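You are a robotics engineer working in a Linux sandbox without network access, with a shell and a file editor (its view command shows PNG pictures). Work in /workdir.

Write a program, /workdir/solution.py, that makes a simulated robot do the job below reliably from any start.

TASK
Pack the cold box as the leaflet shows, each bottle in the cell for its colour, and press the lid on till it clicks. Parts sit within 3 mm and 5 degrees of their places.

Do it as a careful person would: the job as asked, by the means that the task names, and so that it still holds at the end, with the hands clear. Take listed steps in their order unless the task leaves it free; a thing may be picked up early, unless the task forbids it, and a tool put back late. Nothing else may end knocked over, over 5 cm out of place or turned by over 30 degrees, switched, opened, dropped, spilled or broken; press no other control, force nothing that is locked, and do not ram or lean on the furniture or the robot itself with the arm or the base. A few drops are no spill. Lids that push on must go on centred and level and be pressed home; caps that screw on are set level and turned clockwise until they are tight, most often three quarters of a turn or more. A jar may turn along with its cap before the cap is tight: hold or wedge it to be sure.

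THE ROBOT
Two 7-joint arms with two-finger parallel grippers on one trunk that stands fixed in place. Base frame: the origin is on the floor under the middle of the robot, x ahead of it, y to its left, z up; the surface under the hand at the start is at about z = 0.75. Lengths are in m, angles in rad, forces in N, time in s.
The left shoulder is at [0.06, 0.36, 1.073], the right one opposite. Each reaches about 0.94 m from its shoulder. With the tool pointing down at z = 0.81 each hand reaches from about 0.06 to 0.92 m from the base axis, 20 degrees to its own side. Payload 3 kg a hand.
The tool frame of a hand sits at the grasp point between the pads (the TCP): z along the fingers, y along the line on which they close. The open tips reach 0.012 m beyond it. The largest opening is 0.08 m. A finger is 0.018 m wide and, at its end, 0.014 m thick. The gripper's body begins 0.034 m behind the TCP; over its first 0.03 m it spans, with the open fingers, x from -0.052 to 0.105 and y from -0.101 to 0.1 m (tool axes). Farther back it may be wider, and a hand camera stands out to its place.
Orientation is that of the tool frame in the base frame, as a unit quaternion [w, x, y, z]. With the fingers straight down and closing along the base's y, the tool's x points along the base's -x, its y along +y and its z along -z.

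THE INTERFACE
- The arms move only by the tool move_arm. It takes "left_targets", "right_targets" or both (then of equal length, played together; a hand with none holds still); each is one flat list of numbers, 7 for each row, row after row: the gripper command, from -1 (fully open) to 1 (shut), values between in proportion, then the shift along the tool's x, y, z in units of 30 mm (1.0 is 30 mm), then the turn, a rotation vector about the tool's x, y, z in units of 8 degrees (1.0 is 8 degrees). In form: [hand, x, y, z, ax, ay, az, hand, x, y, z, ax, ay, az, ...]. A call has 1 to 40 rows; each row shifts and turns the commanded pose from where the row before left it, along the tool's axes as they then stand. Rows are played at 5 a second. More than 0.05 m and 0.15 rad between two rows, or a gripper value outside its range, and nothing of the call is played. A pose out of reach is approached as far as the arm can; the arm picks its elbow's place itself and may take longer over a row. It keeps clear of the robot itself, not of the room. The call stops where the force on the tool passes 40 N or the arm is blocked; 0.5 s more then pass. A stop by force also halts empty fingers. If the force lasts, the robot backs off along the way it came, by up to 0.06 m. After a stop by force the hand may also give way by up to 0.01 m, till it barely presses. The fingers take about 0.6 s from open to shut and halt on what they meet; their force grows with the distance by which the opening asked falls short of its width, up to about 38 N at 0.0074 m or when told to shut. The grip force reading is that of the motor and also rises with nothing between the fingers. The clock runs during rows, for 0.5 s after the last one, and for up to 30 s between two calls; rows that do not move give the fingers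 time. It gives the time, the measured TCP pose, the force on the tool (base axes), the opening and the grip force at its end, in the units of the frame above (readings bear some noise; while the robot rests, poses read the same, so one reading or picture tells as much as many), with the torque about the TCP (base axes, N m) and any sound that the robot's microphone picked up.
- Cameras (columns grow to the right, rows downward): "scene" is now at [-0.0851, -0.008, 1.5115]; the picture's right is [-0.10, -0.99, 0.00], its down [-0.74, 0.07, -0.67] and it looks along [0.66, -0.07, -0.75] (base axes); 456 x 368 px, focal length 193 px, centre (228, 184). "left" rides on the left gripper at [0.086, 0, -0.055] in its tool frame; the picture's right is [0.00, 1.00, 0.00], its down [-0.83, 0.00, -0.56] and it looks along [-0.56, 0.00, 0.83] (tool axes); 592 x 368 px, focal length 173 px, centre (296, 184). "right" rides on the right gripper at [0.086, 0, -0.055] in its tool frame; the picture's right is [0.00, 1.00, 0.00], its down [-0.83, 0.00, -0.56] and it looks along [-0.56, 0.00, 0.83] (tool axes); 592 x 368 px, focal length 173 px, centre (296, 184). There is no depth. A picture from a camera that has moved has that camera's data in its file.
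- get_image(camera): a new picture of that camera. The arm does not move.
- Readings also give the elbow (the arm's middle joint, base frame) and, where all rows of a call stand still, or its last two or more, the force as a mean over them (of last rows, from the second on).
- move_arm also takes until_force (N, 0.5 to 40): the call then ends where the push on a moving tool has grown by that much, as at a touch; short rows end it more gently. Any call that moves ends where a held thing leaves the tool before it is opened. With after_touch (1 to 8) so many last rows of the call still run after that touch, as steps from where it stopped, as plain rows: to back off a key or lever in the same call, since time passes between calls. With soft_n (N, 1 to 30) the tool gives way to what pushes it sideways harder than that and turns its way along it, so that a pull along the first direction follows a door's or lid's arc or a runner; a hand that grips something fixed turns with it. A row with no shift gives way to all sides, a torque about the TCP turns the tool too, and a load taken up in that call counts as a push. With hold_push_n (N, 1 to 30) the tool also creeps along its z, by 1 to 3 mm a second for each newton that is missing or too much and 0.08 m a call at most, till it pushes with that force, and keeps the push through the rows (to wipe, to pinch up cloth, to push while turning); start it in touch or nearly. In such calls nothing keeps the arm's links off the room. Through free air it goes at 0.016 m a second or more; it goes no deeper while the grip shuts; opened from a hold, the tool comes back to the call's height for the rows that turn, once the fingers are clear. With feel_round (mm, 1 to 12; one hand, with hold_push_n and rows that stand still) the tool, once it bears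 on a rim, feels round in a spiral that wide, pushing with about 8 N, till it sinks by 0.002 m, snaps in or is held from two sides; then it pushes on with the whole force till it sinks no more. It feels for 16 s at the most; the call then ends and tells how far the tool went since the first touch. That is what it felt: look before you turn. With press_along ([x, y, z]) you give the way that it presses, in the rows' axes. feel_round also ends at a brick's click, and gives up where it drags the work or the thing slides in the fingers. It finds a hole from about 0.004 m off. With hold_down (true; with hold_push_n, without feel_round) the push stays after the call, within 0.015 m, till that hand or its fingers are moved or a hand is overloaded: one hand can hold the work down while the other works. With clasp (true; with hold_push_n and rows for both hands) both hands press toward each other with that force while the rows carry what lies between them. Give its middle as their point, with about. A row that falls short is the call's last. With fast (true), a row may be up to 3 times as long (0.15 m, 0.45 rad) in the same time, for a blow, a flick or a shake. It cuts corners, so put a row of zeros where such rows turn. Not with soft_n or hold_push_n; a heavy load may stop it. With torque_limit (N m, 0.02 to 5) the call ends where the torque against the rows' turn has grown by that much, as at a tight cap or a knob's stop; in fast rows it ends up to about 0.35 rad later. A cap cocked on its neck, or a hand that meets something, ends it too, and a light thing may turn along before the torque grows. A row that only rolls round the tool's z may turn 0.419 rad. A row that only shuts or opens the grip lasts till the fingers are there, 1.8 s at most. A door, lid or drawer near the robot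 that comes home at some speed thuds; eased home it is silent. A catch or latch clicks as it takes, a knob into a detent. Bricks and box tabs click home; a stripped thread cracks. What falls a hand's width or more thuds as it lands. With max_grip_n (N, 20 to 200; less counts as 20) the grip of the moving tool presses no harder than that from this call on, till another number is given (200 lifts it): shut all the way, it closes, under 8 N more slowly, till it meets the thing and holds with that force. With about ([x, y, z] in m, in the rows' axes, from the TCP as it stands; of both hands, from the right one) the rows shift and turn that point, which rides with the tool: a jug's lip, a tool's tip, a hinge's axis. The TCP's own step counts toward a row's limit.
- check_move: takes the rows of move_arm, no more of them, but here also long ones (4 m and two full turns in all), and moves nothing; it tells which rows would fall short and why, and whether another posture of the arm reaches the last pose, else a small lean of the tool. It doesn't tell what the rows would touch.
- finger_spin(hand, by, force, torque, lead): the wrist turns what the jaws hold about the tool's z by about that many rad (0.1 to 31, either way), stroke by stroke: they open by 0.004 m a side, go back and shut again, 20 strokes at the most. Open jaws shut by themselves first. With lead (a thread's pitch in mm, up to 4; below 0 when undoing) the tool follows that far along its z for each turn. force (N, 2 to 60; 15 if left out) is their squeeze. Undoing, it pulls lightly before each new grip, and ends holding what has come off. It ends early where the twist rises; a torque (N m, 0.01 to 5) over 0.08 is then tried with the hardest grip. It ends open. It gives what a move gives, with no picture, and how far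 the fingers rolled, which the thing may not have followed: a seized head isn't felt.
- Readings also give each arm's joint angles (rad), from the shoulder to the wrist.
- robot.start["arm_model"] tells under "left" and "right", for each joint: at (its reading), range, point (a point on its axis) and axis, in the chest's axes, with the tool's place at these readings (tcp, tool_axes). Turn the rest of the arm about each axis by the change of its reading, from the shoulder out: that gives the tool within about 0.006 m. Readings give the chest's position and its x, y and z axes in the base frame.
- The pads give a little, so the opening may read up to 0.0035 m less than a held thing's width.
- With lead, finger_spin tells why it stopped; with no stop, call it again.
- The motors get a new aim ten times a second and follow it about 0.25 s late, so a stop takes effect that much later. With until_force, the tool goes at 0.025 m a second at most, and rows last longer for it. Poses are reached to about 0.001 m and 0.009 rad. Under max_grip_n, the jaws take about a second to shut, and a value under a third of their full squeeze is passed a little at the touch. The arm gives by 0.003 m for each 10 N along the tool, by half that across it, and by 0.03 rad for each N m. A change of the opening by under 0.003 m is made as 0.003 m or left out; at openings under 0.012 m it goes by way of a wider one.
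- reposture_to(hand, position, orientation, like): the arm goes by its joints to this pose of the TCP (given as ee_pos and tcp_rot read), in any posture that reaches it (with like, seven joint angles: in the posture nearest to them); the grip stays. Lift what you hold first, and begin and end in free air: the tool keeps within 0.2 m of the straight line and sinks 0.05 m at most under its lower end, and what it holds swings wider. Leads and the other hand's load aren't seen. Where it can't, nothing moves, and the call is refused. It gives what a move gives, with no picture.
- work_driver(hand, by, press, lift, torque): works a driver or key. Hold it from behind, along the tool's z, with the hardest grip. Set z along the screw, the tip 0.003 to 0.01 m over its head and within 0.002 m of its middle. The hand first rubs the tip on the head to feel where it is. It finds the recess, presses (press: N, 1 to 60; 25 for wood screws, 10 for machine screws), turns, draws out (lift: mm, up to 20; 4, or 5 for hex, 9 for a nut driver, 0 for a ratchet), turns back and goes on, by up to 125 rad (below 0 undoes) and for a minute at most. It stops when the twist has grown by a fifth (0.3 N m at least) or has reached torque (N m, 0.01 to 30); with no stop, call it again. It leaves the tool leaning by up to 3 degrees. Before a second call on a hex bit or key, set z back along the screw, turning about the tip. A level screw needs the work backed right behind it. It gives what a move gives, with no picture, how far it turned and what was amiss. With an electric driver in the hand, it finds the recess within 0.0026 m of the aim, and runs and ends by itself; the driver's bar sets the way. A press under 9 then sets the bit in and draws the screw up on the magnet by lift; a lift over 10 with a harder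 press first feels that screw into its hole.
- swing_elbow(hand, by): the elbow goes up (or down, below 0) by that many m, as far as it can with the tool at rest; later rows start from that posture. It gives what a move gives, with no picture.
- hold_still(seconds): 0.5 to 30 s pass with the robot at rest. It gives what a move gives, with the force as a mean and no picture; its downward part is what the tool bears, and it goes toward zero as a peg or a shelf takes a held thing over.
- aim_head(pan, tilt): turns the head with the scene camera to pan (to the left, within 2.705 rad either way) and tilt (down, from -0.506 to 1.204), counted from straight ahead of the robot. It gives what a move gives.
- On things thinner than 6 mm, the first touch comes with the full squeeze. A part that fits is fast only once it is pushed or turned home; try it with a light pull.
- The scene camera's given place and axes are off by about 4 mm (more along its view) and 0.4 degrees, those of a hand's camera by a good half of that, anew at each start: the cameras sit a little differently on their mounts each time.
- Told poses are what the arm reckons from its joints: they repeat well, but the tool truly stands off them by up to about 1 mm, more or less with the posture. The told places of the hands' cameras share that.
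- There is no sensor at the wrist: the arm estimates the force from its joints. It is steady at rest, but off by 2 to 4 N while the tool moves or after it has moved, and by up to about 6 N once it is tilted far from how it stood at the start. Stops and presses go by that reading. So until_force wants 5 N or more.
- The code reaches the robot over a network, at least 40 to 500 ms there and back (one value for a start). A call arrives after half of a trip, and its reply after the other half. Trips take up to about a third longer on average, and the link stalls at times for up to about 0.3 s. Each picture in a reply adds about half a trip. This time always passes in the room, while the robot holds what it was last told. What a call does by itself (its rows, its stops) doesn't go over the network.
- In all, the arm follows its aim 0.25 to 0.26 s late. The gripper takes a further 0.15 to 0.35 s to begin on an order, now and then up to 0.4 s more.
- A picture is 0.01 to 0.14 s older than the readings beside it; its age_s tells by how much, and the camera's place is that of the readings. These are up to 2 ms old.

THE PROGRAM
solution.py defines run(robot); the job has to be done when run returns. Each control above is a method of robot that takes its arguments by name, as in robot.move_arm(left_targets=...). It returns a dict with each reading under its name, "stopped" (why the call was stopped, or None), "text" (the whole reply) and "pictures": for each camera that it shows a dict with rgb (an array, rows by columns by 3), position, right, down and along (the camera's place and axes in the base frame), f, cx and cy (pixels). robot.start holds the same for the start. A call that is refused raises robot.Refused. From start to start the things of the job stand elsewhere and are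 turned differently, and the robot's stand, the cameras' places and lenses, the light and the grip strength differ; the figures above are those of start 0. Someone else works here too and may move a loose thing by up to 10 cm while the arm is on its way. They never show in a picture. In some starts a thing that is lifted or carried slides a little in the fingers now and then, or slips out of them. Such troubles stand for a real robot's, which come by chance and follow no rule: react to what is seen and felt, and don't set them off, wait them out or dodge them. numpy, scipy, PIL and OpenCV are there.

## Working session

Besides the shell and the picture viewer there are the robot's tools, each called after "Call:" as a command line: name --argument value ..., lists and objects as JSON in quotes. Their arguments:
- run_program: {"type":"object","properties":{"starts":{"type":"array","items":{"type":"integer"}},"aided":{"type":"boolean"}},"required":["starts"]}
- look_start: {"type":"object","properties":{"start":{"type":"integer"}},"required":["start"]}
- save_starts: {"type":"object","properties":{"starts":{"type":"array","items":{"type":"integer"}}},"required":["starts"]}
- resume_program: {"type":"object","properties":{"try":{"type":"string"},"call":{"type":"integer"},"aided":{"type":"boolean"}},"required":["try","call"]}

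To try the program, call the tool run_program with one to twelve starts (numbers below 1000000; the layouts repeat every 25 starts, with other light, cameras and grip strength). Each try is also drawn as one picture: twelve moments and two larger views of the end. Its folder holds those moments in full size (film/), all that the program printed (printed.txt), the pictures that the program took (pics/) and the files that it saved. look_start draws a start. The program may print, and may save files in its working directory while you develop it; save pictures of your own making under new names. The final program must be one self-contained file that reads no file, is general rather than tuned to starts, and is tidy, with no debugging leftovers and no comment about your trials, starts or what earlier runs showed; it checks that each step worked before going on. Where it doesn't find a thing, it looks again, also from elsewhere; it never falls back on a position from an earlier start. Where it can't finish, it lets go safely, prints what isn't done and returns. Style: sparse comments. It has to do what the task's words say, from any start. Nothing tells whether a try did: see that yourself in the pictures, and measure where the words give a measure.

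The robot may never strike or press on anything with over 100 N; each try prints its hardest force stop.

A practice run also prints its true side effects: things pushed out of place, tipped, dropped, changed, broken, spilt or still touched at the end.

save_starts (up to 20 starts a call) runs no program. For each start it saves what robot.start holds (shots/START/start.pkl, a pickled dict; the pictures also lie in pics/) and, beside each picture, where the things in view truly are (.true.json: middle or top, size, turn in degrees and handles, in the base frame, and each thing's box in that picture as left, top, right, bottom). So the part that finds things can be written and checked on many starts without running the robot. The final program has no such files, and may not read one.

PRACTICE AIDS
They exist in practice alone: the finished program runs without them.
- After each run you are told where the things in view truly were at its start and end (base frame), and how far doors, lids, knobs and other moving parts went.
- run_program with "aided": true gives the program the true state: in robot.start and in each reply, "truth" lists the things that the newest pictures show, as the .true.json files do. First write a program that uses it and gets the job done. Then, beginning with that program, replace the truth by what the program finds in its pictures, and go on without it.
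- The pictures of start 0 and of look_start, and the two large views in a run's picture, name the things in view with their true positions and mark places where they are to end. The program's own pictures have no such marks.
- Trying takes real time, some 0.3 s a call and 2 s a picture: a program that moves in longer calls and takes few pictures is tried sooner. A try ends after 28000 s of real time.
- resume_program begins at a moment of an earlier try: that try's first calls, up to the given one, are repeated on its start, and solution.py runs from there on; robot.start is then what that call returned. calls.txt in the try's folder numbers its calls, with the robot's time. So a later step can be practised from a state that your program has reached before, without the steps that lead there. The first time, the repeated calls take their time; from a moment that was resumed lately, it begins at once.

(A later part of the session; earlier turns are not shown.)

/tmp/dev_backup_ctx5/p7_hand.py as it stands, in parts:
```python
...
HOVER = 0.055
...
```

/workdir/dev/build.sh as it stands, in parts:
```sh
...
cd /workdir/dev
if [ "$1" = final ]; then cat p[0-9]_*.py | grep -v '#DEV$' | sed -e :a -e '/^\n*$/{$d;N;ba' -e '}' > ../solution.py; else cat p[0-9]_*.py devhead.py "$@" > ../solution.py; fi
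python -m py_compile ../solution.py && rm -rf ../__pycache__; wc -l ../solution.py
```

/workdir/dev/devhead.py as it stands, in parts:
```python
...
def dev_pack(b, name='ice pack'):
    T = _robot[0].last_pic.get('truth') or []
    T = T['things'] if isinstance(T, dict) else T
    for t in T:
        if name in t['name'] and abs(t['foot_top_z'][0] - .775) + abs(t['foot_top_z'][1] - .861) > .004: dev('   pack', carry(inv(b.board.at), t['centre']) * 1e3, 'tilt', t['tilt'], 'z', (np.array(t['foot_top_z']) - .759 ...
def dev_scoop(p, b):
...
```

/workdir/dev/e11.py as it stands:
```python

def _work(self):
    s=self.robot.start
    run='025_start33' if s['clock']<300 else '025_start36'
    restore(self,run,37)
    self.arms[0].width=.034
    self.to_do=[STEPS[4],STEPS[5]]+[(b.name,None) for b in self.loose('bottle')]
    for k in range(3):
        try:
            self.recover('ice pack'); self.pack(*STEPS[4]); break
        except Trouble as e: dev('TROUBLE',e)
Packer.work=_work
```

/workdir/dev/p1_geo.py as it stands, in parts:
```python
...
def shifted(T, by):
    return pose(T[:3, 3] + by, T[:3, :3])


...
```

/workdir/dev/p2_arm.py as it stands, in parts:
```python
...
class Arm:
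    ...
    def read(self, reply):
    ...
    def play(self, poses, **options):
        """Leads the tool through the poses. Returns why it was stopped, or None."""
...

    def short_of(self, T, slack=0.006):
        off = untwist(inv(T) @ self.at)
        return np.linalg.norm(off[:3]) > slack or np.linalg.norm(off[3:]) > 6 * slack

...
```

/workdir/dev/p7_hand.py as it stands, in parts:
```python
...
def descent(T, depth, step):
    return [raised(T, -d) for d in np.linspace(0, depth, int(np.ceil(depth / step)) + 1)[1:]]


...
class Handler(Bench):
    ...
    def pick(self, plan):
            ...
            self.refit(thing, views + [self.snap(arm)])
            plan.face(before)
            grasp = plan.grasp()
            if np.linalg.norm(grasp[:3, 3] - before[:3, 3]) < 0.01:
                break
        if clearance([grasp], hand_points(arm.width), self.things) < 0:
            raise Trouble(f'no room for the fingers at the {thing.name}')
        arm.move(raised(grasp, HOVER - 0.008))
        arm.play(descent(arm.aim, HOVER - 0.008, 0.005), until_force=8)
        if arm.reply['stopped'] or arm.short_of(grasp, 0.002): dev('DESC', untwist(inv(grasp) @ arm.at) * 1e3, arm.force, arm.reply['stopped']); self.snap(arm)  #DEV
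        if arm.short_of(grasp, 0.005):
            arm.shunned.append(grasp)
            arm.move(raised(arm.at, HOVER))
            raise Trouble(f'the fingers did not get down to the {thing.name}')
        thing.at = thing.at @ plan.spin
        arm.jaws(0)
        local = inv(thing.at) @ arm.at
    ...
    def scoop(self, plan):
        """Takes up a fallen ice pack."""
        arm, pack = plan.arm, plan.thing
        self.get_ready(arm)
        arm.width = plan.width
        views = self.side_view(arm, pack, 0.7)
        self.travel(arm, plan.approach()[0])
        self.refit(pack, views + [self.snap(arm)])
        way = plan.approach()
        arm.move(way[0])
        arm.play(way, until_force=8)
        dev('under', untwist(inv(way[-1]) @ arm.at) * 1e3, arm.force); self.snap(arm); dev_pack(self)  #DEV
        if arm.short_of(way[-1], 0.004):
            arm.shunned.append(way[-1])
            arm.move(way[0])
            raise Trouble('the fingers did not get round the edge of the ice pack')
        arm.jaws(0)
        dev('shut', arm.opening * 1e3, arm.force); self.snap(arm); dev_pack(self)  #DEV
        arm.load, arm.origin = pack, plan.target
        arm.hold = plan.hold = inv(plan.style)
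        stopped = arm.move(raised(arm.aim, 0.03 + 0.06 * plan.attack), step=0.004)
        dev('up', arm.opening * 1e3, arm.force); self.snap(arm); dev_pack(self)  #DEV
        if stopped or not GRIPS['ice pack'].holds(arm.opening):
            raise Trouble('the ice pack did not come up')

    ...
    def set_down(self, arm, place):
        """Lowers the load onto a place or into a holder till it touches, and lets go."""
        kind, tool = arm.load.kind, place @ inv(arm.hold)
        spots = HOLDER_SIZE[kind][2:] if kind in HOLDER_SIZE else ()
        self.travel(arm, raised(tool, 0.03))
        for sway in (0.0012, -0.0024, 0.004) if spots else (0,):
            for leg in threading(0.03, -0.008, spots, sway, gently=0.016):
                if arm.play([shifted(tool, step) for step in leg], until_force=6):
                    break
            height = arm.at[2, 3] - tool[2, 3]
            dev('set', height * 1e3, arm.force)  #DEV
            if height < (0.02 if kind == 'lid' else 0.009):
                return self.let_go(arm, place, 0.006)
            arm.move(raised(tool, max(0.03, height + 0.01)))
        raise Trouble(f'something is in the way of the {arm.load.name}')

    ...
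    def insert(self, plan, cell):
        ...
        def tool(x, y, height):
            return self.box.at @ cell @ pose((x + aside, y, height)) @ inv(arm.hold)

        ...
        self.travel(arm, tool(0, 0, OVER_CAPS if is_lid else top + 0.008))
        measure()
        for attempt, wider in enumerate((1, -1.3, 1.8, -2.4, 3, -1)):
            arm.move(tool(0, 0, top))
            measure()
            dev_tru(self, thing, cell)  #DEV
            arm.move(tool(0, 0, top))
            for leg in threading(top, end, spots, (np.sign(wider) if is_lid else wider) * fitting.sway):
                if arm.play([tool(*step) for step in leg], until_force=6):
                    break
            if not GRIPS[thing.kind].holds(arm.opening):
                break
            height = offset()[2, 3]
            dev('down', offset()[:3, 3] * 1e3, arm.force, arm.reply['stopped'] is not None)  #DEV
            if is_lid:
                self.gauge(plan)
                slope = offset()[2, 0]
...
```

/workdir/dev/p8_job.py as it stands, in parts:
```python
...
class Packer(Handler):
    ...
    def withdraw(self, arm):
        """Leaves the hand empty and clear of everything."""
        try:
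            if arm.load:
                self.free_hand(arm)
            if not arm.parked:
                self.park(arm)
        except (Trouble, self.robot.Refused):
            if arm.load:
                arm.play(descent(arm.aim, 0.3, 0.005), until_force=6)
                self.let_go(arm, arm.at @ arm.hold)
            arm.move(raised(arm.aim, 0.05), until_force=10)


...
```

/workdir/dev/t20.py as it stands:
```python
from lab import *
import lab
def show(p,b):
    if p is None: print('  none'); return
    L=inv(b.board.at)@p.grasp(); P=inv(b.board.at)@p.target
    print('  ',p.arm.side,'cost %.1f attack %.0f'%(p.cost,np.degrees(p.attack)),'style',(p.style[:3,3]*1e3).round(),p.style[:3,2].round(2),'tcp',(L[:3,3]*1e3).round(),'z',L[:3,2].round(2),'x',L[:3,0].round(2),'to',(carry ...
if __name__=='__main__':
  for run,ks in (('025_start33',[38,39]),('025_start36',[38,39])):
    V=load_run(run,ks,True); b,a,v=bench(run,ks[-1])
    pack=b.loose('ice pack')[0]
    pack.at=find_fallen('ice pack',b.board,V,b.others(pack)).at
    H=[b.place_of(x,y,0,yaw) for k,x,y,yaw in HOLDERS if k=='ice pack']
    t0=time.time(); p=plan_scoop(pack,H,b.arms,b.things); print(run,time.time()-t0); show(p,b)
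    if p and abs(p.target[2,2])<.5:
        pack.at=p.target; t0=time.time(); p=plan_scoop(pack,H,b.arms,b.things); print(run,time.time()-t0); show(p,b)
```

```bash
cd /workdir/dev; sed -i "s/find_fallen('ice pack',/find_fallen(pack,/" t20.py; python t20.py
```

```text
025_start33 5.598331928253174
   right cost 3.7 attack 57 style [-52.   0.  43.] [1. 0. 0.] tcp [ 280. -176.   34.] z [ 0.    0.54 -0.84] x [ 1.   -0.01 -0.  ] to [ 235. -147.   49.] [ 0.  1. -0.] putz [-0.  0. -1.]
025_start33 9.97017502784729
   right cost 0.5 attack 0 style [ 0.  0. 13.] [-0.  0.  1.] tcp [ 235. -177.   49.] z [ 0.  1. -0.] x [0. 0. 1.] to [ 235. -147.   43.] [-0.  0. -1.] putz [-0. -0. -1.]
025_start36 5.69063138961792
   right cost 1.8 attack 15 style [45.  0. 73.] [-1.  0. -0.] tcp [ 172. -189.   35.] z [-0.04  0.97 -0.26] x [-0.99 -0.01  0.14] to [ 315. -147.   43.] [0. 0. 1.] putz [-0.  1. -0.]
```

Call:
resume_program --try "025_start33" --call 133 --aided true

```text
start 33: the program ran to its end; ended at 422 s after 78 calls; force stops 0; side effects: none; picture: runs/031_start33/film.png
truly, at the start (base frame, m): long divider middle [0.672, 0.148, 0.787], turned -135.0 degrees; short divider middle [0.679, 0.233, 0.787], turned -135.0 degrees; short divider middle [0.587, 0.142, 0.787], turned -135.0 degrees; ice pack middle [0.469, -0.023, 0.802], turned -135.0 degrees; ice pack middle [0.412, -0.08, 0.802], turned -135.0 degrees; pink yoghurt bottle middle [0.524, -0.261, 0.805], turned 16.0 degrees; yellow yoghurt bottle middle [0.369, -0.252, 0.771], turned -46.0 degrees; green yoghurt bottle middle [0.495, -0.123, 0.805], turned 65.0 degrees; yellow yoghurt bottle middle [0.686, -0.197, 0.794], turned -31.0 degrees; green yoghurt bottle middle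 [0.46, -0.306, 0.796], turned -145.0 degrees; pink yoghurt bottle middle [0.552, -0.19, 0.805], turned 151.0 degrees; temperature logger middle [0.54, 0.033, 0.803], turned -135.0 degrees; cold box lid middle [0.904, 0.325, 0.795], turned 5.0 degrees; cold box leaflet middle [0.659, -0.374, 0.883], turned -135.0 degrees; packing board middle [0.695, 0.083, 0.767], turned -135.0 degrees; cold box middle [0.739, 0.039, 0.801], turned -135.0 degrees
truly, at the end (base frame, m): long divider middle [0.739, 0.041, 0.803], turned -135.0 degrees; short divider middle [0.756, 0.059, 0.803], turned 135.0 degrees; short divider middle [0.722, 0.023, 0.803], turned 135.0 degrees; ice pack middle [0.815, 0.117, 0.818], turned -135.0 degrees; ice pack middle [0.412, -0.079, 0.802], turned 45.0 degrees; pink yoghurt bottle middle [0.524, -0.261, 0.805], turned 16.0 degrees; yellow yoghurt bottle middle [0.369, -0.252, 0.771], turned -46.0 degrees; green yoghurt bottle middle [0.495, -0.123, 0.805], turned 65.0 degrees; yellow yoghurt bottle middle [0.686, -0.197, 0.794], turned -31.0 degrees; green yoghurt bottle middle [0.46, -0.306, 0.796], turned -145.0 degrees; pink yoghurt bottle middle [0.552, -0.19, 0.805], turned 151.0 degrees; temperature logger middle [0.54, 0.033, 0.803], turned -135.0 degrees; cold box lid middle [0.904, 0.325, 0.795], turned 5.0 degrees; packing board middle [0.695, 0.083, 0.767], turned -135.0 degrees; cold box middle [0.739, 0.04, 0.801], turned -135.0 degrees; cold box leaflet middle [0.659, -0.374, 0.883], turned -135.0 degrees
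The box is packed and shut.
```

```bash
cd /workdir/dev; cut -c1-200 ../runs/031_start33/log.txt | grep -v 'steady\|KEY'
```

```text
298.1 #15 v6 still ice pack 0.445 470
298.1 #15 v6 fallen ice pack 0.957 523 [279.9 -146.6 25.5] [-1.0 -0.0 0.0]
298.1 #15 v6    pack [280.8 -145.8 26.4] tilt 90 z [16.0 36.0]
298.1 #15 v6    pack [0.2 -61.4 8.2] tilt 0 z [-9.0 25.0]
298.1 #15 v6 still logger 0.955 168
298.1 #15 v6 bottle pink 0.86 0.888 [363.9 60.2 45.6] 0.357
298.1 #15 v6 bottle yellow 0.852 0.874 [468.1 -56.1 12.3] 90.3
298.1 #15 v6 bottle green 0.807 0.885 [441.3 47.2 36.6] 0.488
298.1 #15 v6 bottle green 0.762 0.844 [286.5 -58.0 45.5] 0.131
298.1 #15 v6 bottle pink 0.722 0.91 [293.7 30.2 45.5] 0.349
298.1 #15 v6 bottle yellow 0.444 0.727 [203.3 130.0 33.3] 50.2
298.1 #15 v6 SCOOP right cost 3.89 attack 57 style [52.0 0.0 58.0] [-1.0 0.0 -0.0] tcp [265.0 -176.9 33.4] z [-0.0 0.5 -0.8] to [315.0 -147.0 43.0] putz [0.0 1.0 0.0]
313.9 #19 v8 refit ice pack [95.4 96.8] 258 [0.2 -0.1 -0.4 13.7 0.2 -9.1] 171 171 1
318.4 #21 v8 under [-0.2 -0.6 0.3 0.2 0.7 0.9] [0.6 -1.5 1.9]
318.4 #22 v9    pack [280.8 -145.8 26.4] tilt 90 z [16.0 36.0]
321.3 #23 v9 shut 43.5 [-0.3 -2.9 10.0]
321.3 #24 v10    pack [280.1 -143.6 28.4] tilt 90 z [15.0 41.0]
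327.0 #25 v10 up 20.2 [1.2 -1.8 -3.0]
327.0 #26 v11    pack [280.1 -145.0 82.4] tilt 90 z [38.0 127.0]
333.6 #28 v12 gauge 0.629 134 [-0.5 -0.5 -0.7 1.2 -23.9 -6.1] 39 far 43.1 [5.0 -0.6 -3.3 1.0 -26.4 -5.3] 19.8
341.0 #31 v12 set 16.5 [1.5 -6.5 4.5]
346.9 #34 v12 set 16.8 [1.1 -4.5 5.8]
352.9 #37 v12 set 16.1 [5.8 -6.0 3.0]
353.9 #38 v12 TROUBLE something is in the way of the ice pack
355.1 #40 v13    true [1.6 1.4 0.6] tilt 179 span 1 boxerr [-0.4 -0.6 -0.0 -1.7 0.5 -2.8]
361.5 #43 v13 set 16.5 [1.6 -5.9 2.3]
368.6 #46 v13 set 16.5 [4.2 -5.6 5.7]
374.1 #49 v13 set 16.5 [2.7 -5.1 1.4]
375.1 #50 v13 TROUBLE something is in the way of the ice pack
376.3 #52 v14    true [2.2 1.2 0.3] tilt 179 span 1 boxerr [-0.4 -0.6 -0.0 -1.7 0.5 -2.8]
383.0 #55 v14 set 16.7 [3.0 -5.1 4.8]
388.5 #58 v14 set 16.6 [2.8 -5.6 3.0]
393.7 #61 v14 set 16.5 [2.8 -5.0 3.7]
394.8 #62 v14 TROUBLE something is in the way of the ice pack
394.8 #62 v14 DONE
396.1 #64 v15    true [1.5 1.3 1.1] tilt 180 span 1 boxerr [-0.4 -0.6 -0.0 -1.7 0.5 -2.8]
402.6 #67 v15 set 15.5 [2.3 -5.0 0.0]
408.4 #70 v15 set 16.7 [0.9 -5.9 5.0]
413.4 #73 v15 set 17 [2.6 -4.5 3.1]
```

```bash
cd /workdir/dev; python - <<'E'
s=open('p2_arm.py').read()
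s=s.replace('''    def short_of(self''','''    def feel(self, poses, firmer=0):
        """Plays the poses till the tool touches something. The force reads less surely when the tool is tilted."""
        return self.play(poses, until_force=float(11 - 5 * self.aim[2, 2] ** 2 + firmer))

    def short_of(self''')
open('p2_arm.py','w').write(s)
s=open('p7_hand.py').read()
s=s.replace("arm.play(descent(arm.aim, HOVER - 0.008, 0.005), until_force=8)","arm.feel(descent(arm.aim, HOVER - 0.008, 0.005), 2)")
s=s.replace("arm.play(way, until_force=8)","arm.feel(way, 2)")
s=s.replace("for sway in (0.0012, -0.0024, 0.004) if spots else (0,):","for attempt, sway in enumerate((0.0012, -0.0024, 0.004) if spots else (0, 0)):")
s=s.replace("arm.play([shifted(tool, step) for step in leg], until_force=6)","arm.feel([shifted(tool, step) for step in leg], 2 * attempt)")
s=s.replace("arm.play([tool(*step) for step in leg], until_force=6)","arm.feel([tool(*step) for step in leg], attempt // 2)")
open('p7_hand.py','w').write(s)
s=open('p8_job.py').read()
s=s.replace("arm.play(descent(arm.aim, 0.3, 0.005), until_force=6)","arm.feel(descent(arm.aim, 0.3, 0.005))")
open('p8_job.py','w').write(s)
s=open('devhead.py').read()
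s=s.replace("if name in t['name'] and abs(","if name in t['name'] and 'board' not in t['name'] and abs(")
open('devhead.py','w').write(s)
E
./build.sh e11.py
```

```text
2202 ../solution.py
```

Call:
resume_program --try "025_start36" --call 136 --aided true

```text
start 36: the program ran to its end; ended at 485 s after 59 calls; force stops 0; side effects: none; picture: runs/032_start36/film.png
truly, at the start (base frame, m): long divider middle [0.708, 0.113, 0.787], turned -135.0 degrees; short divider middle [0.714, 0.198, 0.787], turned -135.0 degrees; short divider middle [0.622, 0.106, 0.787], turned -135.0 degrees; ice pack middle [0.504, -0.059, 0.802], turned -135.0 degrees; ice pack middle [0.448, -0.115, 0.802], turned -135.0 degrees; pink yoghurt bottle middle [0.605, -0.247, 0.805], turned -172.0 degrees; yellow yoghurt bottle middle [0.366, -0.137, 0.805], turned -17.0 degrees; green yoghurt bottle middle [0.6, -0.126, 0.805], turned -33.0 degrees; yellow yoghurt bottle middle [0.662, -0.167, 0.805], turned -135.0 degrees; green yoghurt bottle middle [0.532, -0.353, 0.796], turned -70.0 degrees; pink yoghurt bottle middle [0.566, -0.18, 0.805], turned 130.0 degrees; temperature logger middle [0.575, -0.002, 0.803], turned -135.0 degrees; cold box lid middle [0.955, 0.274, 0.795], turned 66.0 degrees; cold box leaflet middle [0.694, -0.408, 0.883], turned -135.0 degrees; packing board middle [0.73, 0.048, 0.767], turned -135.0 degrees; cold box middle [0.774, 0.004, 0.801], turned -135.0 degrees
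truly, at the end (base frame, m): long divider middle [0.772, 0.003, 0.803], turned -135.0 degrees; short divider middle [0.79, 0.021, 0.803], turned 135.0 degrees; short divider middle [0.755, -0.014, 0.803], turned 135.0 degrees; ice pack middle [0.696, -0.072, 0.818], turned -135.0 degrees; ice pack middle [0.848, 0.078, 0.818], turned 45.0 degrees; pink yoghurt bottle middle [0.605, -0.247, 0.805], turned -172.0 degrees; yellow yoghurt bottle middle [0.366, -0.137, 0.805], turned -17.0 degrees; green yoghurt bottle middle [0.6, -0.126, 0.805], turned -33.0 degrees; yellow yoghurt bottle middle [0.662, -0.167, 0.805], turned -135.0 degrees; green yoghurt bottle middle [0.532, -0.353, 0.796], turned -70.0 degrees; pink yoghurt bottle middle [0.566, -0.18, 0.805], turned 130.0 degrees; cold box lid middle [0.955, 0.274, 0.795], turned 66.0 degrees; cold box leaflet middle [0.694, -0.408, 0.883], turned -135.0 degrees
The box is packed and shut.
```

```bash
cd /workdir/dev; cut -c1-200 ../runs/032_start36/log.txt | grep -v 'steady\|KEY\| bottle '
```

```text
353.1 #15 v6 still ice pack 0.383 473
353.1 #15 v6 fallen ice pack 0.969 522 [201.5 -146.1 29.3] [-1.0 -0.0 0.1]
353.1 #15 v6    pack [201.8 -145.6 29.3] tilt 82 z [13.0 45.0]
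353.1 #15 v6 still logger 0.922 173
353.1 #15 v6 SCOOP right cost 1.75 attack 15 style [45.3 0.0 73.0] [-1.0 0.0 -0.0] tcp [172.3 -188.4 35.4] z [-0.0 1.0 -0.3] to [315.0 -147.0 43.0] putz [-0.0 1.0 -0.0]
377.9 #19 v8 refit ice pack [94.6 91.7] 218 [1.1 0.5 -0.5 -1.4 0.3 -1.0] 140 142 1
383.2 #21 v8 under [-0.1 -0.4 0.3 -2.1 1.8 1.0] [2.7 0.2 -0.3]
383.2 #22 v9    pack [201.8 -145.6 29.3] tilt 82 z [13.0 45.0]
385.6 #23 v9 shut 23 [2.1 0.2 2.2]
385.6 #24 v10    pack [201.8 -145.6 30.3] tilt 82 z [13.0 47.0]
389.5 #25 v10 up 19.8 [4.0 1.1 -2.9]
389.5 #26 v11    pack [201.1 -144.9 66.3] tilt 82 z [39.0 93.0]
395.3 #28 v12 gauge 0.943 82 [0.5 0.7 0.1 -3.9 -23.4 -16.2] 48.8 far 49.1 [0.5 0.7 1.2 -3.5 -36.8 -16.5] 19.8
409.0 #32 v12 set 0.549 [3.9 0.6 0.9]
412.6 #34 v12 PLAN ice pack left [0.0 0.0 79.5] lean 0 skew 180 drop 0.006 cost 0.471 from [315.0 -147.0 0.0] tilt 0.0387 to [108.5 0.2 17.2]
434.6 #40 v14 refit ice pack [93.8 96.5] 228 [-1.5 0.0 0.2 3.2 -3.6 -0.4] 158 158 1
441.3 #43 v14 shut 19.8 35.8 [-0.3 -0.8 79.0]
447.1 #46 v15 gauge 0.955 106 [-0.7 0.6 1.4 5.7 -6.1 4.4] 70.7 far 70.5 [-1.5 0.6 2.7 5.0 -13.6 3.1] 19.8
449.1 #48 v16 gauge 0.955 107 [-0.7 0.6 1.4 5.5 -6.0 4.2] 71.3 far 70.5 [-1.5 0.5 2.6 4.9 -12.6 2.8] 19.8
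449.1 #48 v16    true [0.7 -1.2 71.0] tilt 0 span 0 boxerr [-0.1 -0.4 -0.8 -0.9 -0.8 5.9]
472.7 #54 v16 down [-0.5 -0.9 5.5] [1.6 3.2 0.3] False
476.1 #57 v17 check ice pack 0.944 85 [-0.5 -0.8 0.7 7.3 3.3 -1.5] [0.8 0.4 0.9 9.8 15.8 2.2] 1
476.1 #57 v17    true [-1.4 -0.5 -0.0] tilt 0 span -0 boxerr [-0.8 -1.1 -0.8 -0.9 -0.8 5.9]
476.1 #57 v17 DONE
484.5 #59 v17 STRAIGHTENED left [-5.9 -5.2 -0.1 25.8 -0.1 10.8 0.0]
```

```bash
cd /workdir/dev; ls; cat build.sh; wc -l p*.py; ls ../runs | tail -20
```

```text
base0.py
build.sh
devhead.py
e1.py
e10.py
e11.py
e2.py
e3.py
e4.py
e5.py
e6.py
e7.py
e8.py
e9.py
lab.py
lg.sh
m1.py
m2.py
meas.py
mont.py
mv.py
p1_geo.py
p2_arm.py
p3_see.py
p4_move.py
p5_find.py
p6_bench.py
p7_hand.py
p8_job.py
t0.py
t1.py
t10.py
t11.py
t12.py
t13.py
t14.py
t15.py
t16.py
t17.py
t18.py
t19.py
t2.py
t20.py
t3.py
t4.py
t5.py
t6.py
t7.py
t8.py
t9.py
util.py
#!/bin/bash
# build.sh [extra files]: development build; build.sh final: tidy build
cd /workdir/dev
if [ "$1" = final ]; then cat p[0-9]_*.py | grep -v '#DEV$' | sed -e :a -e '/^\n*$/{$d;N;ba' -e '}' > ../solution.py; else cat p[0-9]_*.py devhead.py "$@" > ../solution.py; fi
python -m py_compile ../solution.py && rm -rf ../__pycache__; wc -l ../solution.py
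   349 p1_geo.py
   199 p2_arm.py
   276 p3_see.py
   256 p4_move.py
   307 p5_find.py
   221 p6_bench.py
   274 p7_hand.py
   224 p8_job.py
  2106 total
024_start25
025_start26
025_start27
025_start28
025_start29
025_start30
025_start31
025_start32
025_start33
025_start35
025_start36
025_start38
025_start39
026_start26
027_start25
028_start33
029_start33
030_start33
031_start33
032_start36
```

```bash
cd /workdir/dev; cat p1_geo.py p2_arm.py
```

```text
"""Packs the cold box as its leaflet shows and presses the lid on.

Every part is a small 3-D model that is fitted to the pictures. The box frame has its origin under
the middle of the box, x toward the logger's end and y away from the parts' holders.
"""
import itertools
import re

import cv2
import numpy as np
from scipy.ndimage import gaussian_filter
from scipy.spatial.transform import Rotation

UP = np.array([0.0, 0.0, 1.0])
DOWN = np.diag([-1.0, 1.0, -1.0])


class Trouble(Exception):
    """A step didn't work."""


# ---------------------------------------------------------------- geometry

def turn(vector):
    return Rotation.from_rotvec(vector).as_matrix()


def turn_of(matrix):
    return Rotation.from_matrix(matrix).as_rotvec()


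def pose(position=(0, 0, 0), axes=None):
    T = np.eye(4)
    T[:3, 3] = position
    if axes is not None:
        T[:3, :3] = axes
    return T


def flat(x, y, z=0.0, yaw=0.0):
    c, s = np.cos(yaw), np.sin(yaw)
    return np.array([[c, -s, 0, x], [s, c, 0, y], [0, 0, 1, z], [0, 0, 0, 1.0]])


def twist(six):
    return pose(six[:3], turn(six[3:]))


def untwist(T):
    return np.r_[T[:3, 3], turn_of(T[:3, :3])]


def inv(T):
    return pose(-T[:3, 3] @ T[:3, :3], T[:3, :3].T)


def carry(T, points):
    return np.asarray(points, float) @ T[:3, :3].T + T[:3, 3]


def shifted(T, by):
    return pose(T[:3, 3] + by, T[:3, :3])


def raised(T, by):
    return shifted(T, by * UP)


def unit(v):
    return v / (np.linalg.norm(v, axis=-1, keepdims=True) + 1e-12)


def wrap(angle):
    return (angle + np.pi) % (2 * np.pi) - np.pi


def yaw_of(T):
    return np.arctan2(T[..., 1, 0], T[..., 0, 0])


def tilt_of(T):
    return np.arccos(np.clip(T[2, 2], -1, 1))


def swing_to(axis):
    """The shortest turn that takes the upward direction to this axis, as a rotation vector."""
    normal = np.cross(UP, axis)
    return unit(normal) * np.arctan2(np.linalg.norm(normal, axis=-1, keepdims=True), axis[..., 2:])


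def tool_axes(heading, pitch=0.0):
    """Fingers down, the camera looking toward heading; pitch swings the fingertips that way."""
    return turn([0, 0, heading]) @ turn([0, -pitch, 0]) @ DOWN


# ---------------------------------------------------------------- shapes

SIDES = 12


def block(x0, x1, y0, y1, z0, z1):
    """A convex solid is a set of planes, (normal, -offset) in each row."""
    (x0, x1), (y0, y1) = sorted((x0, x1)), sorted((y0, y1))
    planes = [(1, 0, 0, -x1), (-1, 0, 0, x0), (0, 1, 0, -y1), (0, -1, 0, y0), (0, 0, 1, -z1), (0, 0, -1, z0)]
    return np.array(planes + planes[:1] * (SIDES - 4), float)


def cone(r0, z0, r1, z1):
    a = np.arange(SIDES) * 2 * np.pi / SIDES
    slope = (r1 - r0) / (z1 - z0)
    side = np.c_[np.cos(a), np.sin(a), np.full(SIDES, -slope), np.full(SIDES, slope * z0 - r0)]
    return np.vstack([side / np.hypot(1, slope), [(0, 0, 1, -z1), (0, 0, -1, z0)]])


def outline(hx, hy, z):
    c = [(-hx, -hy, z), (hx, -hy, z), (hx, hy, z), (-hx, hy, z)]
    return [(c[i], c[(i + 1) % 4]) for i in range(4)]


def posts(hx, hy, z0, z1):
    return [((x, y, z0), (x, y, z1)) for x in (-hx, hx) for y in (-hy, hy)]


def ring(x, y, z, r, start=0.0, end=2 * np.pi, n=24):
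    a = np.linspace(start, end, n + 1)
    p = np.c_[x + 1.004 * r * np.cos(a), y + 1.004 * r * np.sin(a), np.full(n + 1, z)]
    return list(zip(p[:-1], p[1:]))


def skin(x0, x1, y0, y1, z0, z1, step):
    """Points all over the faces of a block."""
    axes = [np.linspace(a, b, int(np.ceil(abs(b - a) / step)) + 1) for a, b in ((x0, x1), (y0, y1), (z0, z1))]
    grid = np.stack(np.meshgrid(*axes, indexing='ij'), -1)
    inner = np.zeros(grid.shape[:3], bool)
    inner[1:-1, 1:-1, 1:-1] = True
    return grid[~inner]


class Shape:
    """Edges to be found in pictures, solids that hide and obstruct, and points on the surface."""

    greys = 1.0  # how much an edge in brightness counts beside one in colour
    fewest = 1  # the least number of points that are sought on a line

    def __init__(self, lines, solids, hull, shrink=0.0004):
        self.lines = np.array(lines, float).reshape(-1, 2, 3)
        self.solids = np.array(solids)
        self.hull = np.array(hull, float)
        self.shrink = shrink
        self.height = self.hull[:, 2].max()
        self.middle = (self.hull.min(0) + self.hull.max(0)) / 2
        self.radius = np.linalg.norm(self.hull - self.middle, axis=1).max()

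    def edges(self, eye):
        return self.lines

    def outward(self, points):
        """The way in which each edge point moves when the thing looks stouter than it is."""
        return np.sign(points) * (0, 1, 0)


class Round(Shape):
    """A body of revolution, given as (radius, height) pairs from the foot up."""

    def __init__(self, profile, creases):
        self.sections = [(*a, *b) for a, b in zip(profile, profile[1:]) if b[1] > a[1]]
        self.profile, self.creases = profile, creases
        a = np.arange(12) * np.pi / 6
        hull = [(r * np.cos(t), r * np.sin(t), z) for r0, z0, r1, z1 in self.sections for t in a
                for r, z in np.linspace((r0, z0), (r1, z1), int((z1 - z0) / 0.015) + 2)]
        super().__init__([], [cone(*s) for s in self.sections], hull, shrink=0.0012)

    def edges(self, eye):
        away, toward = np.hypot(*eye[:2]) + 1e-9, np.arctan2(eye[1], eye[0])
        lines = []
        for r0, z0, r1, z1 in self.sections:
            k = (r0 + (r1 - r0) * (eye[2] - z0) / (z1 - z0)) / away
            if abs(k) < 1 and z1 - z0 > 0.005:
                for a in (toward + np.arccos(k), toward - np.arccos(k)):
                    lines.append([(r * np.cos(a), r * np.sin(a), z) for r, z in ((r0, z0), (r1, z1))])
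        for r, z in self.creases:
            lines += ring(0, 0, z, r, n=24 if r > 0.01 else 12)
        return np.array(lines, float)

    def outward(self, points):
        return unit(points * (1, 1, 0))


FLOOR, RIB, SHOULDER, RIM = 0.016, 0.060, 0.074, 0.084
TABLE, BOARD_THICK = 0.75, 0.009
HOLE = (0.086, -0.0268)
SLOT_X = 0.0247
CELL_X, CELL_Y = 0.051, 0.026
POCKET_X = 0.107
LID_BODY, LID_TOP = 0.050, 0.071


def box_shape():
    lines = outline(0.134, 0.0665, SHOULDER) + outline(0.126, 0.0585, RIM) + outline(0.118, 0.0505, RIM)
    lines += posts(0.134, 0.0665, 0.015, SHOULDER) + ring(*HOLE, RIB, 0.0066, n=12)
    solids = [block(-0.134, 0.134, -0.0665, 0.0665, 0, FLOOR)]
    for s in (1, -1):
        lines.append(((s * 0.0962, -0.0505, RIB), (s * 0.0962, 0.0505, RIB)))
        for t in (0.002, -0.002):
            lines += [((s * 0.076, t, RIB), (s * 0.076, np.sign(t) * 0.0505, RIB)),
                      ((s * 0.076, t, RIB), (s * 0.0837, t, RIB)), ((s * 0.076, t, RIB), (s * 0.076, t, FLOOR))]
        solids += [block(s * 0.118, s * 0.134, -0.0665, 0.0665, 0, SHOULDER),
                   block(s * 0.118, s * 0.126, -0.0585, 0.0585, 0, RIM),
                   block(-0.134, 0.134, s * 0.0505, s * 0.0665, 0, SHOULDER),
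                   block(-0.126, 0.126, s * 0.0505, s * 0.0585, 0, RIM),
                   block(s * 0.076, s * 0.0962, -0.0505, 0.0505, 0, RIB)]
    return Shape(lines, solids, skin(-0.134, 0.134, -0.0665, 0.0665, 0, RIM, 0.02))


def card_shape(half, slots):
    t, h = 0.0015, 0.056
    ends = [-half] + [x + d for x in slots for d in (-0.0048, 0.0048)] + [half]
    lines = posts(half, t, 0.003, h) + [((x, -t, z), (x, t, z)) for x in (-half, half) for z in (0, h)]
    for y in (-t, t):
        lines += [((a, y, h), (b, y, h)) for a, b in zip(ends[::2], ends[1::2])]
        lines += [((x + d, y, 0.030), (x + d, y, 0.052)) for x in slots for d in (-0.0018, 0.0018)]
        lines += [((s * 0.006, y, 0), (s * half, y, 0)) for s in (-1, 1)]
    return Shape(lines, [block(-half, half, -t, t, 0, h)], skin(-half, half, -t, t, 0, h, 0.015), 0.0002)


class Rounded(Shape):
    """A shape with a bar on it whose edges are rounded, so that only its silhouette is sharp."""

    def __init__(self, half, foot, rounding, lines=(), solids=(), hull=()):
        x, y, z = half
        span = (-x, x, -y, y, foot, foot + 2 * z)
        super().__init__(lines, [block(*span), *solids], [*skin(*span, 0.02), *hull],
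                         np.array([[0.65 * rounding]] + [[0.0004]] * len(solids)))
        self.core, self.centre, self.rounding = np.array(half) - rounding, (0, 0, foot + z), rounding

    def edges(self, eye):
        lines, eye = list(self.lines), eye - self.centre
        for along in range(3):
            i, j = (along + 1) % 3, (along + 2) % 3
            for signs in itertools.product((1, -1), repeat=2):
                corner = self.core[[i, j]] * signs
                d = eye[[i, j]] - corner
                spread = np.arccos(min(1, self.rounding / np.linalg.norm(d)))
                for a in np.arctan2(d[1], d[0]) + np.array([spread, -spread]):
                    normal = np.array([np.cos(a), np.sin(a)])
                    if (normal * signs >= 0).all():
                        line = np.zeros((2, 3))
                        line[:, [i, j]] = corner + self.rounding * normal
                        line[:, along] = -self.core[along], self.core[along]
                        lines.append(line + self.centre)
        return np.array(lines).reshape(-1, 2, 3)


def lid_shape():
    x, y = 0.1342, 0.0666
    span = (-x, x, -y, y, 0, LID_BODY)
    lines = outline(x, y, 0) + outline(x, y, LID_BODY) + posts(x, y, 0, LID_BODY)
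    return Rounded((0.045, 0.013, 0.013), LID_BODY - 0.0042, 0.003, lines, [block(*span)], skin(*span, 0.025))


SLANT = pose((0, 0, 0.138), turn([np.radians(55), 0, 0]))


def leaflet_shape():
    x, y = 0.21, 0.162
    sheet, foot = block(-x, x, -y, y, -0.02, 0) @ inv(SLANT), block(-x, x, 0.0, 0.1, 0, 0.12)
    return Shape(carry(SLANT, outline(x, y, 0)), [sheet, foot], carry(SLANT, skin(-x, x, -y, y, -0.02, 0, 0.1)))


# Holders on the packing board: the part that stands in it, and its place in the box frame.
HOLDERS = [('long divider', -0.030, -0.124, 0), ('short divider', -0.095, -0.180, 0),
           ('short divider', 0.035, -0.180, 0), ('ice pack', 0.235, -0.147, np.pi / 2),
           ('ice pack', 0.315, -0.147, np.pi / 2), ('logger', 0.145, -0.137, 0)]
HOLDER_SIZE = {'long divider': (0.062, 0.012, 0.015), 'short divider': (0.040, 0.012, 0.015),
               'ice pack': (0.032, 0.018, 0.016), 'logger': (0.015, 0.015, 0.025)}
BOARD_SPAN = (-0.39, 0.39, -0.21, 0.086)


def board_shape():
    solids = [block(*BOARD_SPAN, -0.02, 0), block(-0.9, 0.7, -0.235, 0.6, -0.1, -BOARD_THICK),
              block(-0.145, 0.145, -0.035, 0.035, -0.01, 0.012), block(-0.05, 0.05, -0.078, 0.078, -0.01, 0.012)]
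    for name, x, y, yaw in HOLDERS:
        hx, hy, h = HOLDER_SIZE[name]
        solids.append(block(-hx, hx, -hy, hy, -0.01, h) @ inv(flat(x, y, 0, yaw)))
    return Shape([], solids, skin(-0.9, 0.7, -0.25, 0.6, -0.1, 0.025, 1.0))


def zone(*span):
    """A space to keep out of: that of the goods behind the board, or of a parked arm about its shoulder."""
    return Shape([], [block(*span)], skin(*span, 1.0))


SHAPES = {
    'box': box_shape(), 'board': board_shape(), 'leaflet': leaflet_shape(),
    'backdrop': zone(-0.45, 0.13, 0.147, 0.5, -0.01, 0.75), 'arm': zone(-0.2, 0.5, -0.15, 0.15, -0.4, 0.5),
    'lid': lid_shape(), 'long divider': card_shape(0.0827, (-SLOT_X, SLOT_X)),
    'short divider': card_shape(0.0493, ()), 'ice pack': Rounded((0.049, 0.010, 0.043), 0, 0.005),
    'logger': Round([(0.0056, 0), (0.0056, 0.061), (0.0073, 0.064), (0.0073, 0.088)], [(0.0073, 0.0876)]),
    'bottle': Round([(0.0185, 0), (0.0212, 0.003), (0.0212, 0.060), (0.0147, 0.073), (0.0147, 0.092)],
                    [(0.0185, 0), (0.0213, 0.060), (0.0147, 0.0733), (0.0147, 0.092)]),
}
SHAPES['ice pack'].greys, SHAPES['ice pack'].fewest = 0.1, 12
SHAPES['bottle'].greys = SHAPES['logger'].greys = 0.3
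TINTS = {'ice pack': 'blue', 'logger': 'orange'}


class Thing:
    def __init__(self, kind, at, colour=None):
        self.kind, self.at, self.colour = kind, at, TINTS.get(kind, colour)
        self.shape = SHAPES[kind]
        self.name = f'{colour} {kind}' if kind == 'bottle' else kind
        self.packed = self.restood = False

    def solids(self):
        return self.shape.solids @ inv(self.at)

    def middle(self):
        return carry(self.at, self.shape.middle)


def solid(things):
    return [t for t in things if t.kind != 'backdrop']


def gaps(points, things, radii=0.0):
    """How far each point stays from the things, up to 0.05; below zero where it enters them."""
    least = np.full(len(points), 0.05) + radii
    for thing in things:
        near = np.linalg.norm(points - thing.middle(), axis=1) < thing.shape.radius + least
        if near.any():
            planes = thing.solids()
            least[near] = np.minimum(least[near], (planes[..., :3] @ points[near].T + planes[..., 3:]).max(1).min(0))
    return least - radii


def gap(points, things, radii=0.0):
    return gaps(points, things, radii).min()


def hidden(eye, points, solids, grown):
    """Which points a solid, grown by so much, hides from the eye."""
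    start = solids[..., :3] @ eye + solids[..., 3] - grown
    rate = solids[..., :3] @ (points - eye).T
    rate[np.abs(rate) < 1e-12] = 1e-12
    t = -start[..., None] / rate
    enter, leave = np.where(rate < 0, t, 0).max(1), np.where(rate > 0, t, 1).min(1)
    return (np.maximum(enter, 0) < np.minimum(leave, 1)).any(0)


# ---------------------------------------------------------------- arms

EYE = pose((0.086, 0, -0.055), np.array([[0, 1, 0], [-0.8268, 0, -0.5624], [-0.5624, 0, 0.8268]]).T)
WIDE = 0.08
PARKED = 0.6
ROW_UNITS = np.repeat([0.03, np.radians(8)], 3)
PALM = np.vstack([skin(-0.021, 0.021, -0.101, 0.101, -0.050, -0.0345, 0.011),
                  skin(-0.032, 0.032, -0.104, 0.104, -0.125, -0.058, 0.023),
                  skin(-0.052, -0.03, -0.017, 0.017, -0.085, -0.041, 0.012),
                  skin(0.068, 0.105, -0.018, 0.018, -0.075, -0.036, 0.013),
                  skin(0.03, 0.07, -0.008, 0.008, -0.095, -0.062, 0.02)])
FINGER = np.array([(x, y, z) for z, w, y0, y1 in ((0.012, 0.009, 0.002, 0.014), (0.003, 0.009, 0, 0.015),
                                                  (-0.007, 0.0095, 0.002, 0.016), (-0.017, 0.0105, 0.008, 0.022),
                                                  (-0.027, 0.0105, 0.012, 0.027))
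                   for x in (-w, 0, w) for y in (y0, (y0 + y1) / 2, y1)])


def hand_points(opening):
    finger = FINGER + (0, opening / 2, 0)
    return np.vstack([PALM, finger, finger * (1, -1, 1)])


def finger_solids(opening):
    w = opening / 2
    return np.array([block(-0.0105, 0.0105, s * (w + y0), s * (w + y1), z0, z1) for s in (1, -1)
                     for y0, y1, z0, z1 in ((0, 0.015, -0.012, 0.012), (0.005, 0.027, -0.04, -0.008))])


class Arm:
    def __init__(self, robot, side):
        self.robot, self.side = robot, side
        self.sign = 1 if side == 'left' else -1
        start = robot.start
        model = start['arm_model'][side]
        chest = pose(start['chest position'], np.array(start['chest axes'], float).T)
        self.zero, self.range = np.array(model['at']), np.array(model['range'])
        self.points = carry(chest, model['point'])
        self.axes = unit(np.array(model['axis']) @ chest[:3, :3].T)
        self.tool = chest @ pose(model['tcp'], np.array(model['tool_axes']).T)
        self.shoulder = self.points[0]
        self.keep_out = Thing('arm', flat(*self.shoulder * (1, -1, 1), -PARKED * self.sign))
        self.shunned = []
        self.camera = Camera(side)
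        self.heard = ''
        self.read(start)
        self.aim, self.samples = self.at, 1
        self.width = WIDE
        self.load = self.hold = self.origin = None
        self.parked = False

    def read(self, reply):
        w, x, y, z = reply[self.side + '_tcp_rot']
        self.at = pose(reply[self.side + '_ee_pos'], Rotation.from_quat([x, y, z, w]).as_matrix())
        self.joints = np.array(reply[self.side + '_joint angles'])
        self.force = np.array(reply[self.side + '_ft_force'])
        self.opening = reply[self.side + '_opening']
        self.reply = reply
        self.heard += str(reply.get('heard', ''))

    def chain(self, q):
        """Tool axes and place, joint points and joint axes for rows of joint angles."""
        R, p = np.tile(np.eye(3), (len(q), 1, 1)), np.zeros((len(q), 3))
        points, axes = [], []
        for i in range(7):
            points.append(R @ self.points[i] + p)
            axes.append(R @ self.axes[i])
            R = R @ turn((q[:, i:i + 1] - self.zero[i]) * self.axes[i])
            p = points[-1] - R @ self.points[i]
        return R @ self.tool[:3, :3], R @ self.tool[:3, 3] + p, np.stack(points, 1), np.stack(axes, 1)

    def bearing(self, position):
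        d = np.asarray(position) - self.shoulder
        return np.arctan2(d[..., 1], d[..., 0])

    def split(self, T):
        """The lean of tool poses, and their heading as the wrist gets there."""
        lean = swing_to(-T[..., :3, 2])
        centre = self.bearing(T[..., :3, 3]) + self.sign * self.range[6].mean()
        return lean, centre + wrap(yaw_of(turn(-lean) @ T[..., :3, :3] @ DOWN) - centre)

    def solve(self, poses):
        """Joint angles for tool poses with the elbow up, and how awkward each is (inf: out of reach)."""
        poses = np.array(poses)
        bearing = self.bearing(poses[:, :3, 3])
        q = np.tile([0, 0.5, 0, 1.7, 0, 0.95, 0.0], (len(poses), 1))
        q[:, 0] = -self.sign * bearing
        q[:, 6] = self.sign * (self.split(poses)[1] - bearing)
        free = [0, 1, 3, 4, 5, 6]
        for _ in range(16):
            R, p, points, axes = self.chain(q)
            miss = np.c_[poses[:, :3, 3] - p, 0.3 * turn_of(poses[:, :3, :3] @ R.transpose(0, 2, 1))]
            J = np.concatenate([np.cross(axes, p[:, None] - points), 0.3 * axes], 2)[:, free]
            step = np.linalg.solve(J @ J.transpose(0, 2, 1) + 1e-4 * np.eye(6), J @ miss[..., None])[..., 0]
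            q[:, free] += step / np.maximum(1, np.abs(step).max(1, keepdims=True) / 0.4)
            q[:, 3] = np.maximum(q[:, 3], 0.6)
        room = np.minimum(q - self.range[:, 0], self.range[:, 1] - q).min(1)
        cost = (4 * np.maximum(0, 1.1 - q[:, 3]) ** 2 + 6 * np.maximum(0, 0.5 - q[:, 5]) ** 2
                + 3 * np.maximum(0, 0.5 - room) ** 2 + 0.15 * q[:, 4] ** 2 + 0.03 * q[:, 6] ** 2)
        for T in self.shunned:
            cost += 3 * (np.abs(poses - T)[:, :3] * (1, 1, 1, 5) < 0.35).all((1, 2))
        cost[(np.linalg.norm(miss, axis=1) > 0.0005) | (room < 0.04) | (q[:, 5] < 0.15)] = np.inf
        return q, cost

    def effort(self, poses):
        """How awkward each pose of an array is; fingers that point upward are ruled out."""
        costs = np.full(poses.shape[:-2], np.inf)
        downward = poses[..., 2, 2] < 0.05
        if downward.any():
            costs[downward] = self.solve(poses[downward])[1]
        return costs

    def links(self, q):
        """Balls that cover the forearm and the wrist, for rows of joint angles: middles and radii."""
        _, tip, points, axes = self.chain(q)
        elbow, wrist, flange = points[:, 3], points[:, 5], points[:, 6]
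        balls = [(elbow + t * (wrist - elbow), 0.065) for t in (0, 0.25, 0.5, 0.75)]
        balls += [(wrist + t * axes[:, 5], 0.055) for t in (-0.06, 0, 0.06)]
        balls += [(flange + t * unit(flange - tip), 0.05) for t in (0.035, 0.08, 0.13)]
        return np.vstack([b[0] for b in balls]), np.repeat([b[1] for b in balls], len(q))

    def is_contorted(self):
        """Whether the joints have strayed far from the posture that solve() reckons with."""
        q = self.solve([self.at])[0][0]
        planned, real = self.chain(np.array([q, self.joints]))[2][:, 3]
        return np.linalg.norm(planned - real) > 0.15 or np.abs(q - self.joints)[[2, 4]].max() > 1.3

    def straighten(self):
        x, y, z, w = Rotation.from_matrix(self.aim[:3, :3]).as_quat().tolist()
        try:
            self.read(self.robot.reposture_to(hand=self.side, position=self.aim[:3, 3].tolist(), orientation=[w, x, y, z],
                                              like=self.solve([self.aim])[0][0].tolist()))
        except self.robot.Refused:
            self.read(self.robot.swing_elbow(hand=self.side, by=0.3))
        self.aim, self.samples = self.at, 1
        dev('STRAIGHTENED', self.side, self.joints * 10)  #DEV

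    def between(self, A, B, step=0.04, angle=0.13):
        """Poses from A (left out) to B, turning the way round that the wrist allows."""
        (lean0, heading0), (lean1, heading1) = self.split(A), self.split(B)
        swept = np.linalg.norm(lean1 - lean0) + abs(heading1 - heading0)
        n = int(max(1, np.ceil(np.linalg.norm(B[:3, 3] - A[:3, 3]) / step), np.ceil(swept / angle)))
        return [pose(A[:3, 3] + t * (B[:3, 3] - A[:3, 3]),
                     turn(lean0 + t * (lean1 - lean0)) @ tool_axes(heading0 + t * (heading1 - heading0)))
                for t in np.arange(1, n + 1) / n]

    def play(self, poses, **options):
        """Leads the tool through the poses. Returns why it was stopped, or None."""
        grip = float(np.clip(1 - 2 * self.width / WIDE, -1, 1))
        for first in range(0, len(poses), 40):
            way = [self.aim, *poses[first:first + 40]]
            steps = [untwist(inv(A) @ B) / ROW_UNITS for A, B in zip(way, way[1:])]
            rows = [float(v) for step in steps for v in (grip, *step)]
            self.read(self.robot.move_arm(**{self.side + '_targets': rows}, **options))
            stopped = self.reply['stopped'] or ('out of reach' if 'out of reach' in self.reply['text'] else None)
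            self.track(way, stopped or '', free=not options)
            if stopped or self.short_of(way[-1], 0.02):
                return stopped or 'fell short'
        return None

    def track(self, way, stopped, free):
        """Keeps account of the commanded pose, about which the measured one scatters."""
        row = re.search(r"row (\d+).*on the row's line", stopped)
        off = untwist(inv(way[-1]) @ self.at)
        if row:
            A, B = way[int(row[1]) - 1:][:2]
            line = B[:3, 3] - A[:3, 3]
            share = np.clip(line @ (self.at[:3, 3] - A[:3, 3]) / (line @ line + 1e-12), 0, 1)
            self.aim, self.samples = A @ twist(share * untwist(inv(A) @ B)), 2
        elif stopped or np.linalg.norm(off[:3]) > 0.006:
            self.aim, self.samples = self.at, 1
        elif not free or np.allclose(way[0], way[-1]):
            self.aim = way[-1]
        else:
            dev_off(self, way[-1], off)  #DEV
            self.samples = min(self.samples + 1, 6)
            self.aim = way[-1] @ twist(off / self.samples)

    def move(self, *goals, step=0.04, **options):
        poses = [self.aim]
        for goal in goals:
            poses += poses[1:][-1:] + self.between(poses[-1], goal, step)
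        return self.play(poses[1:], **options)

    def feel(self, poses, firmer=0):
        """Plays the poses till the tool touches something. The force reads less surely when the tool is tilted."""
        return self.play(poses, until_force=float(11 - 5 * self.aim[2, 2] ** 2 + firmer))

    def short_of(self, T, slack=0.006):
        off = untwist(inv(T) @ self.at)
        return np.linalg.norm(off[:3]) > slack or np.linalg.norm(off[3:]) > 6 * slack

    def jaws(self, width):
        self.width = width
        self.play([self.aim] * 3)

    def rest(self):
        self.read(self.robot.hold_still(seconds=0.5))
```

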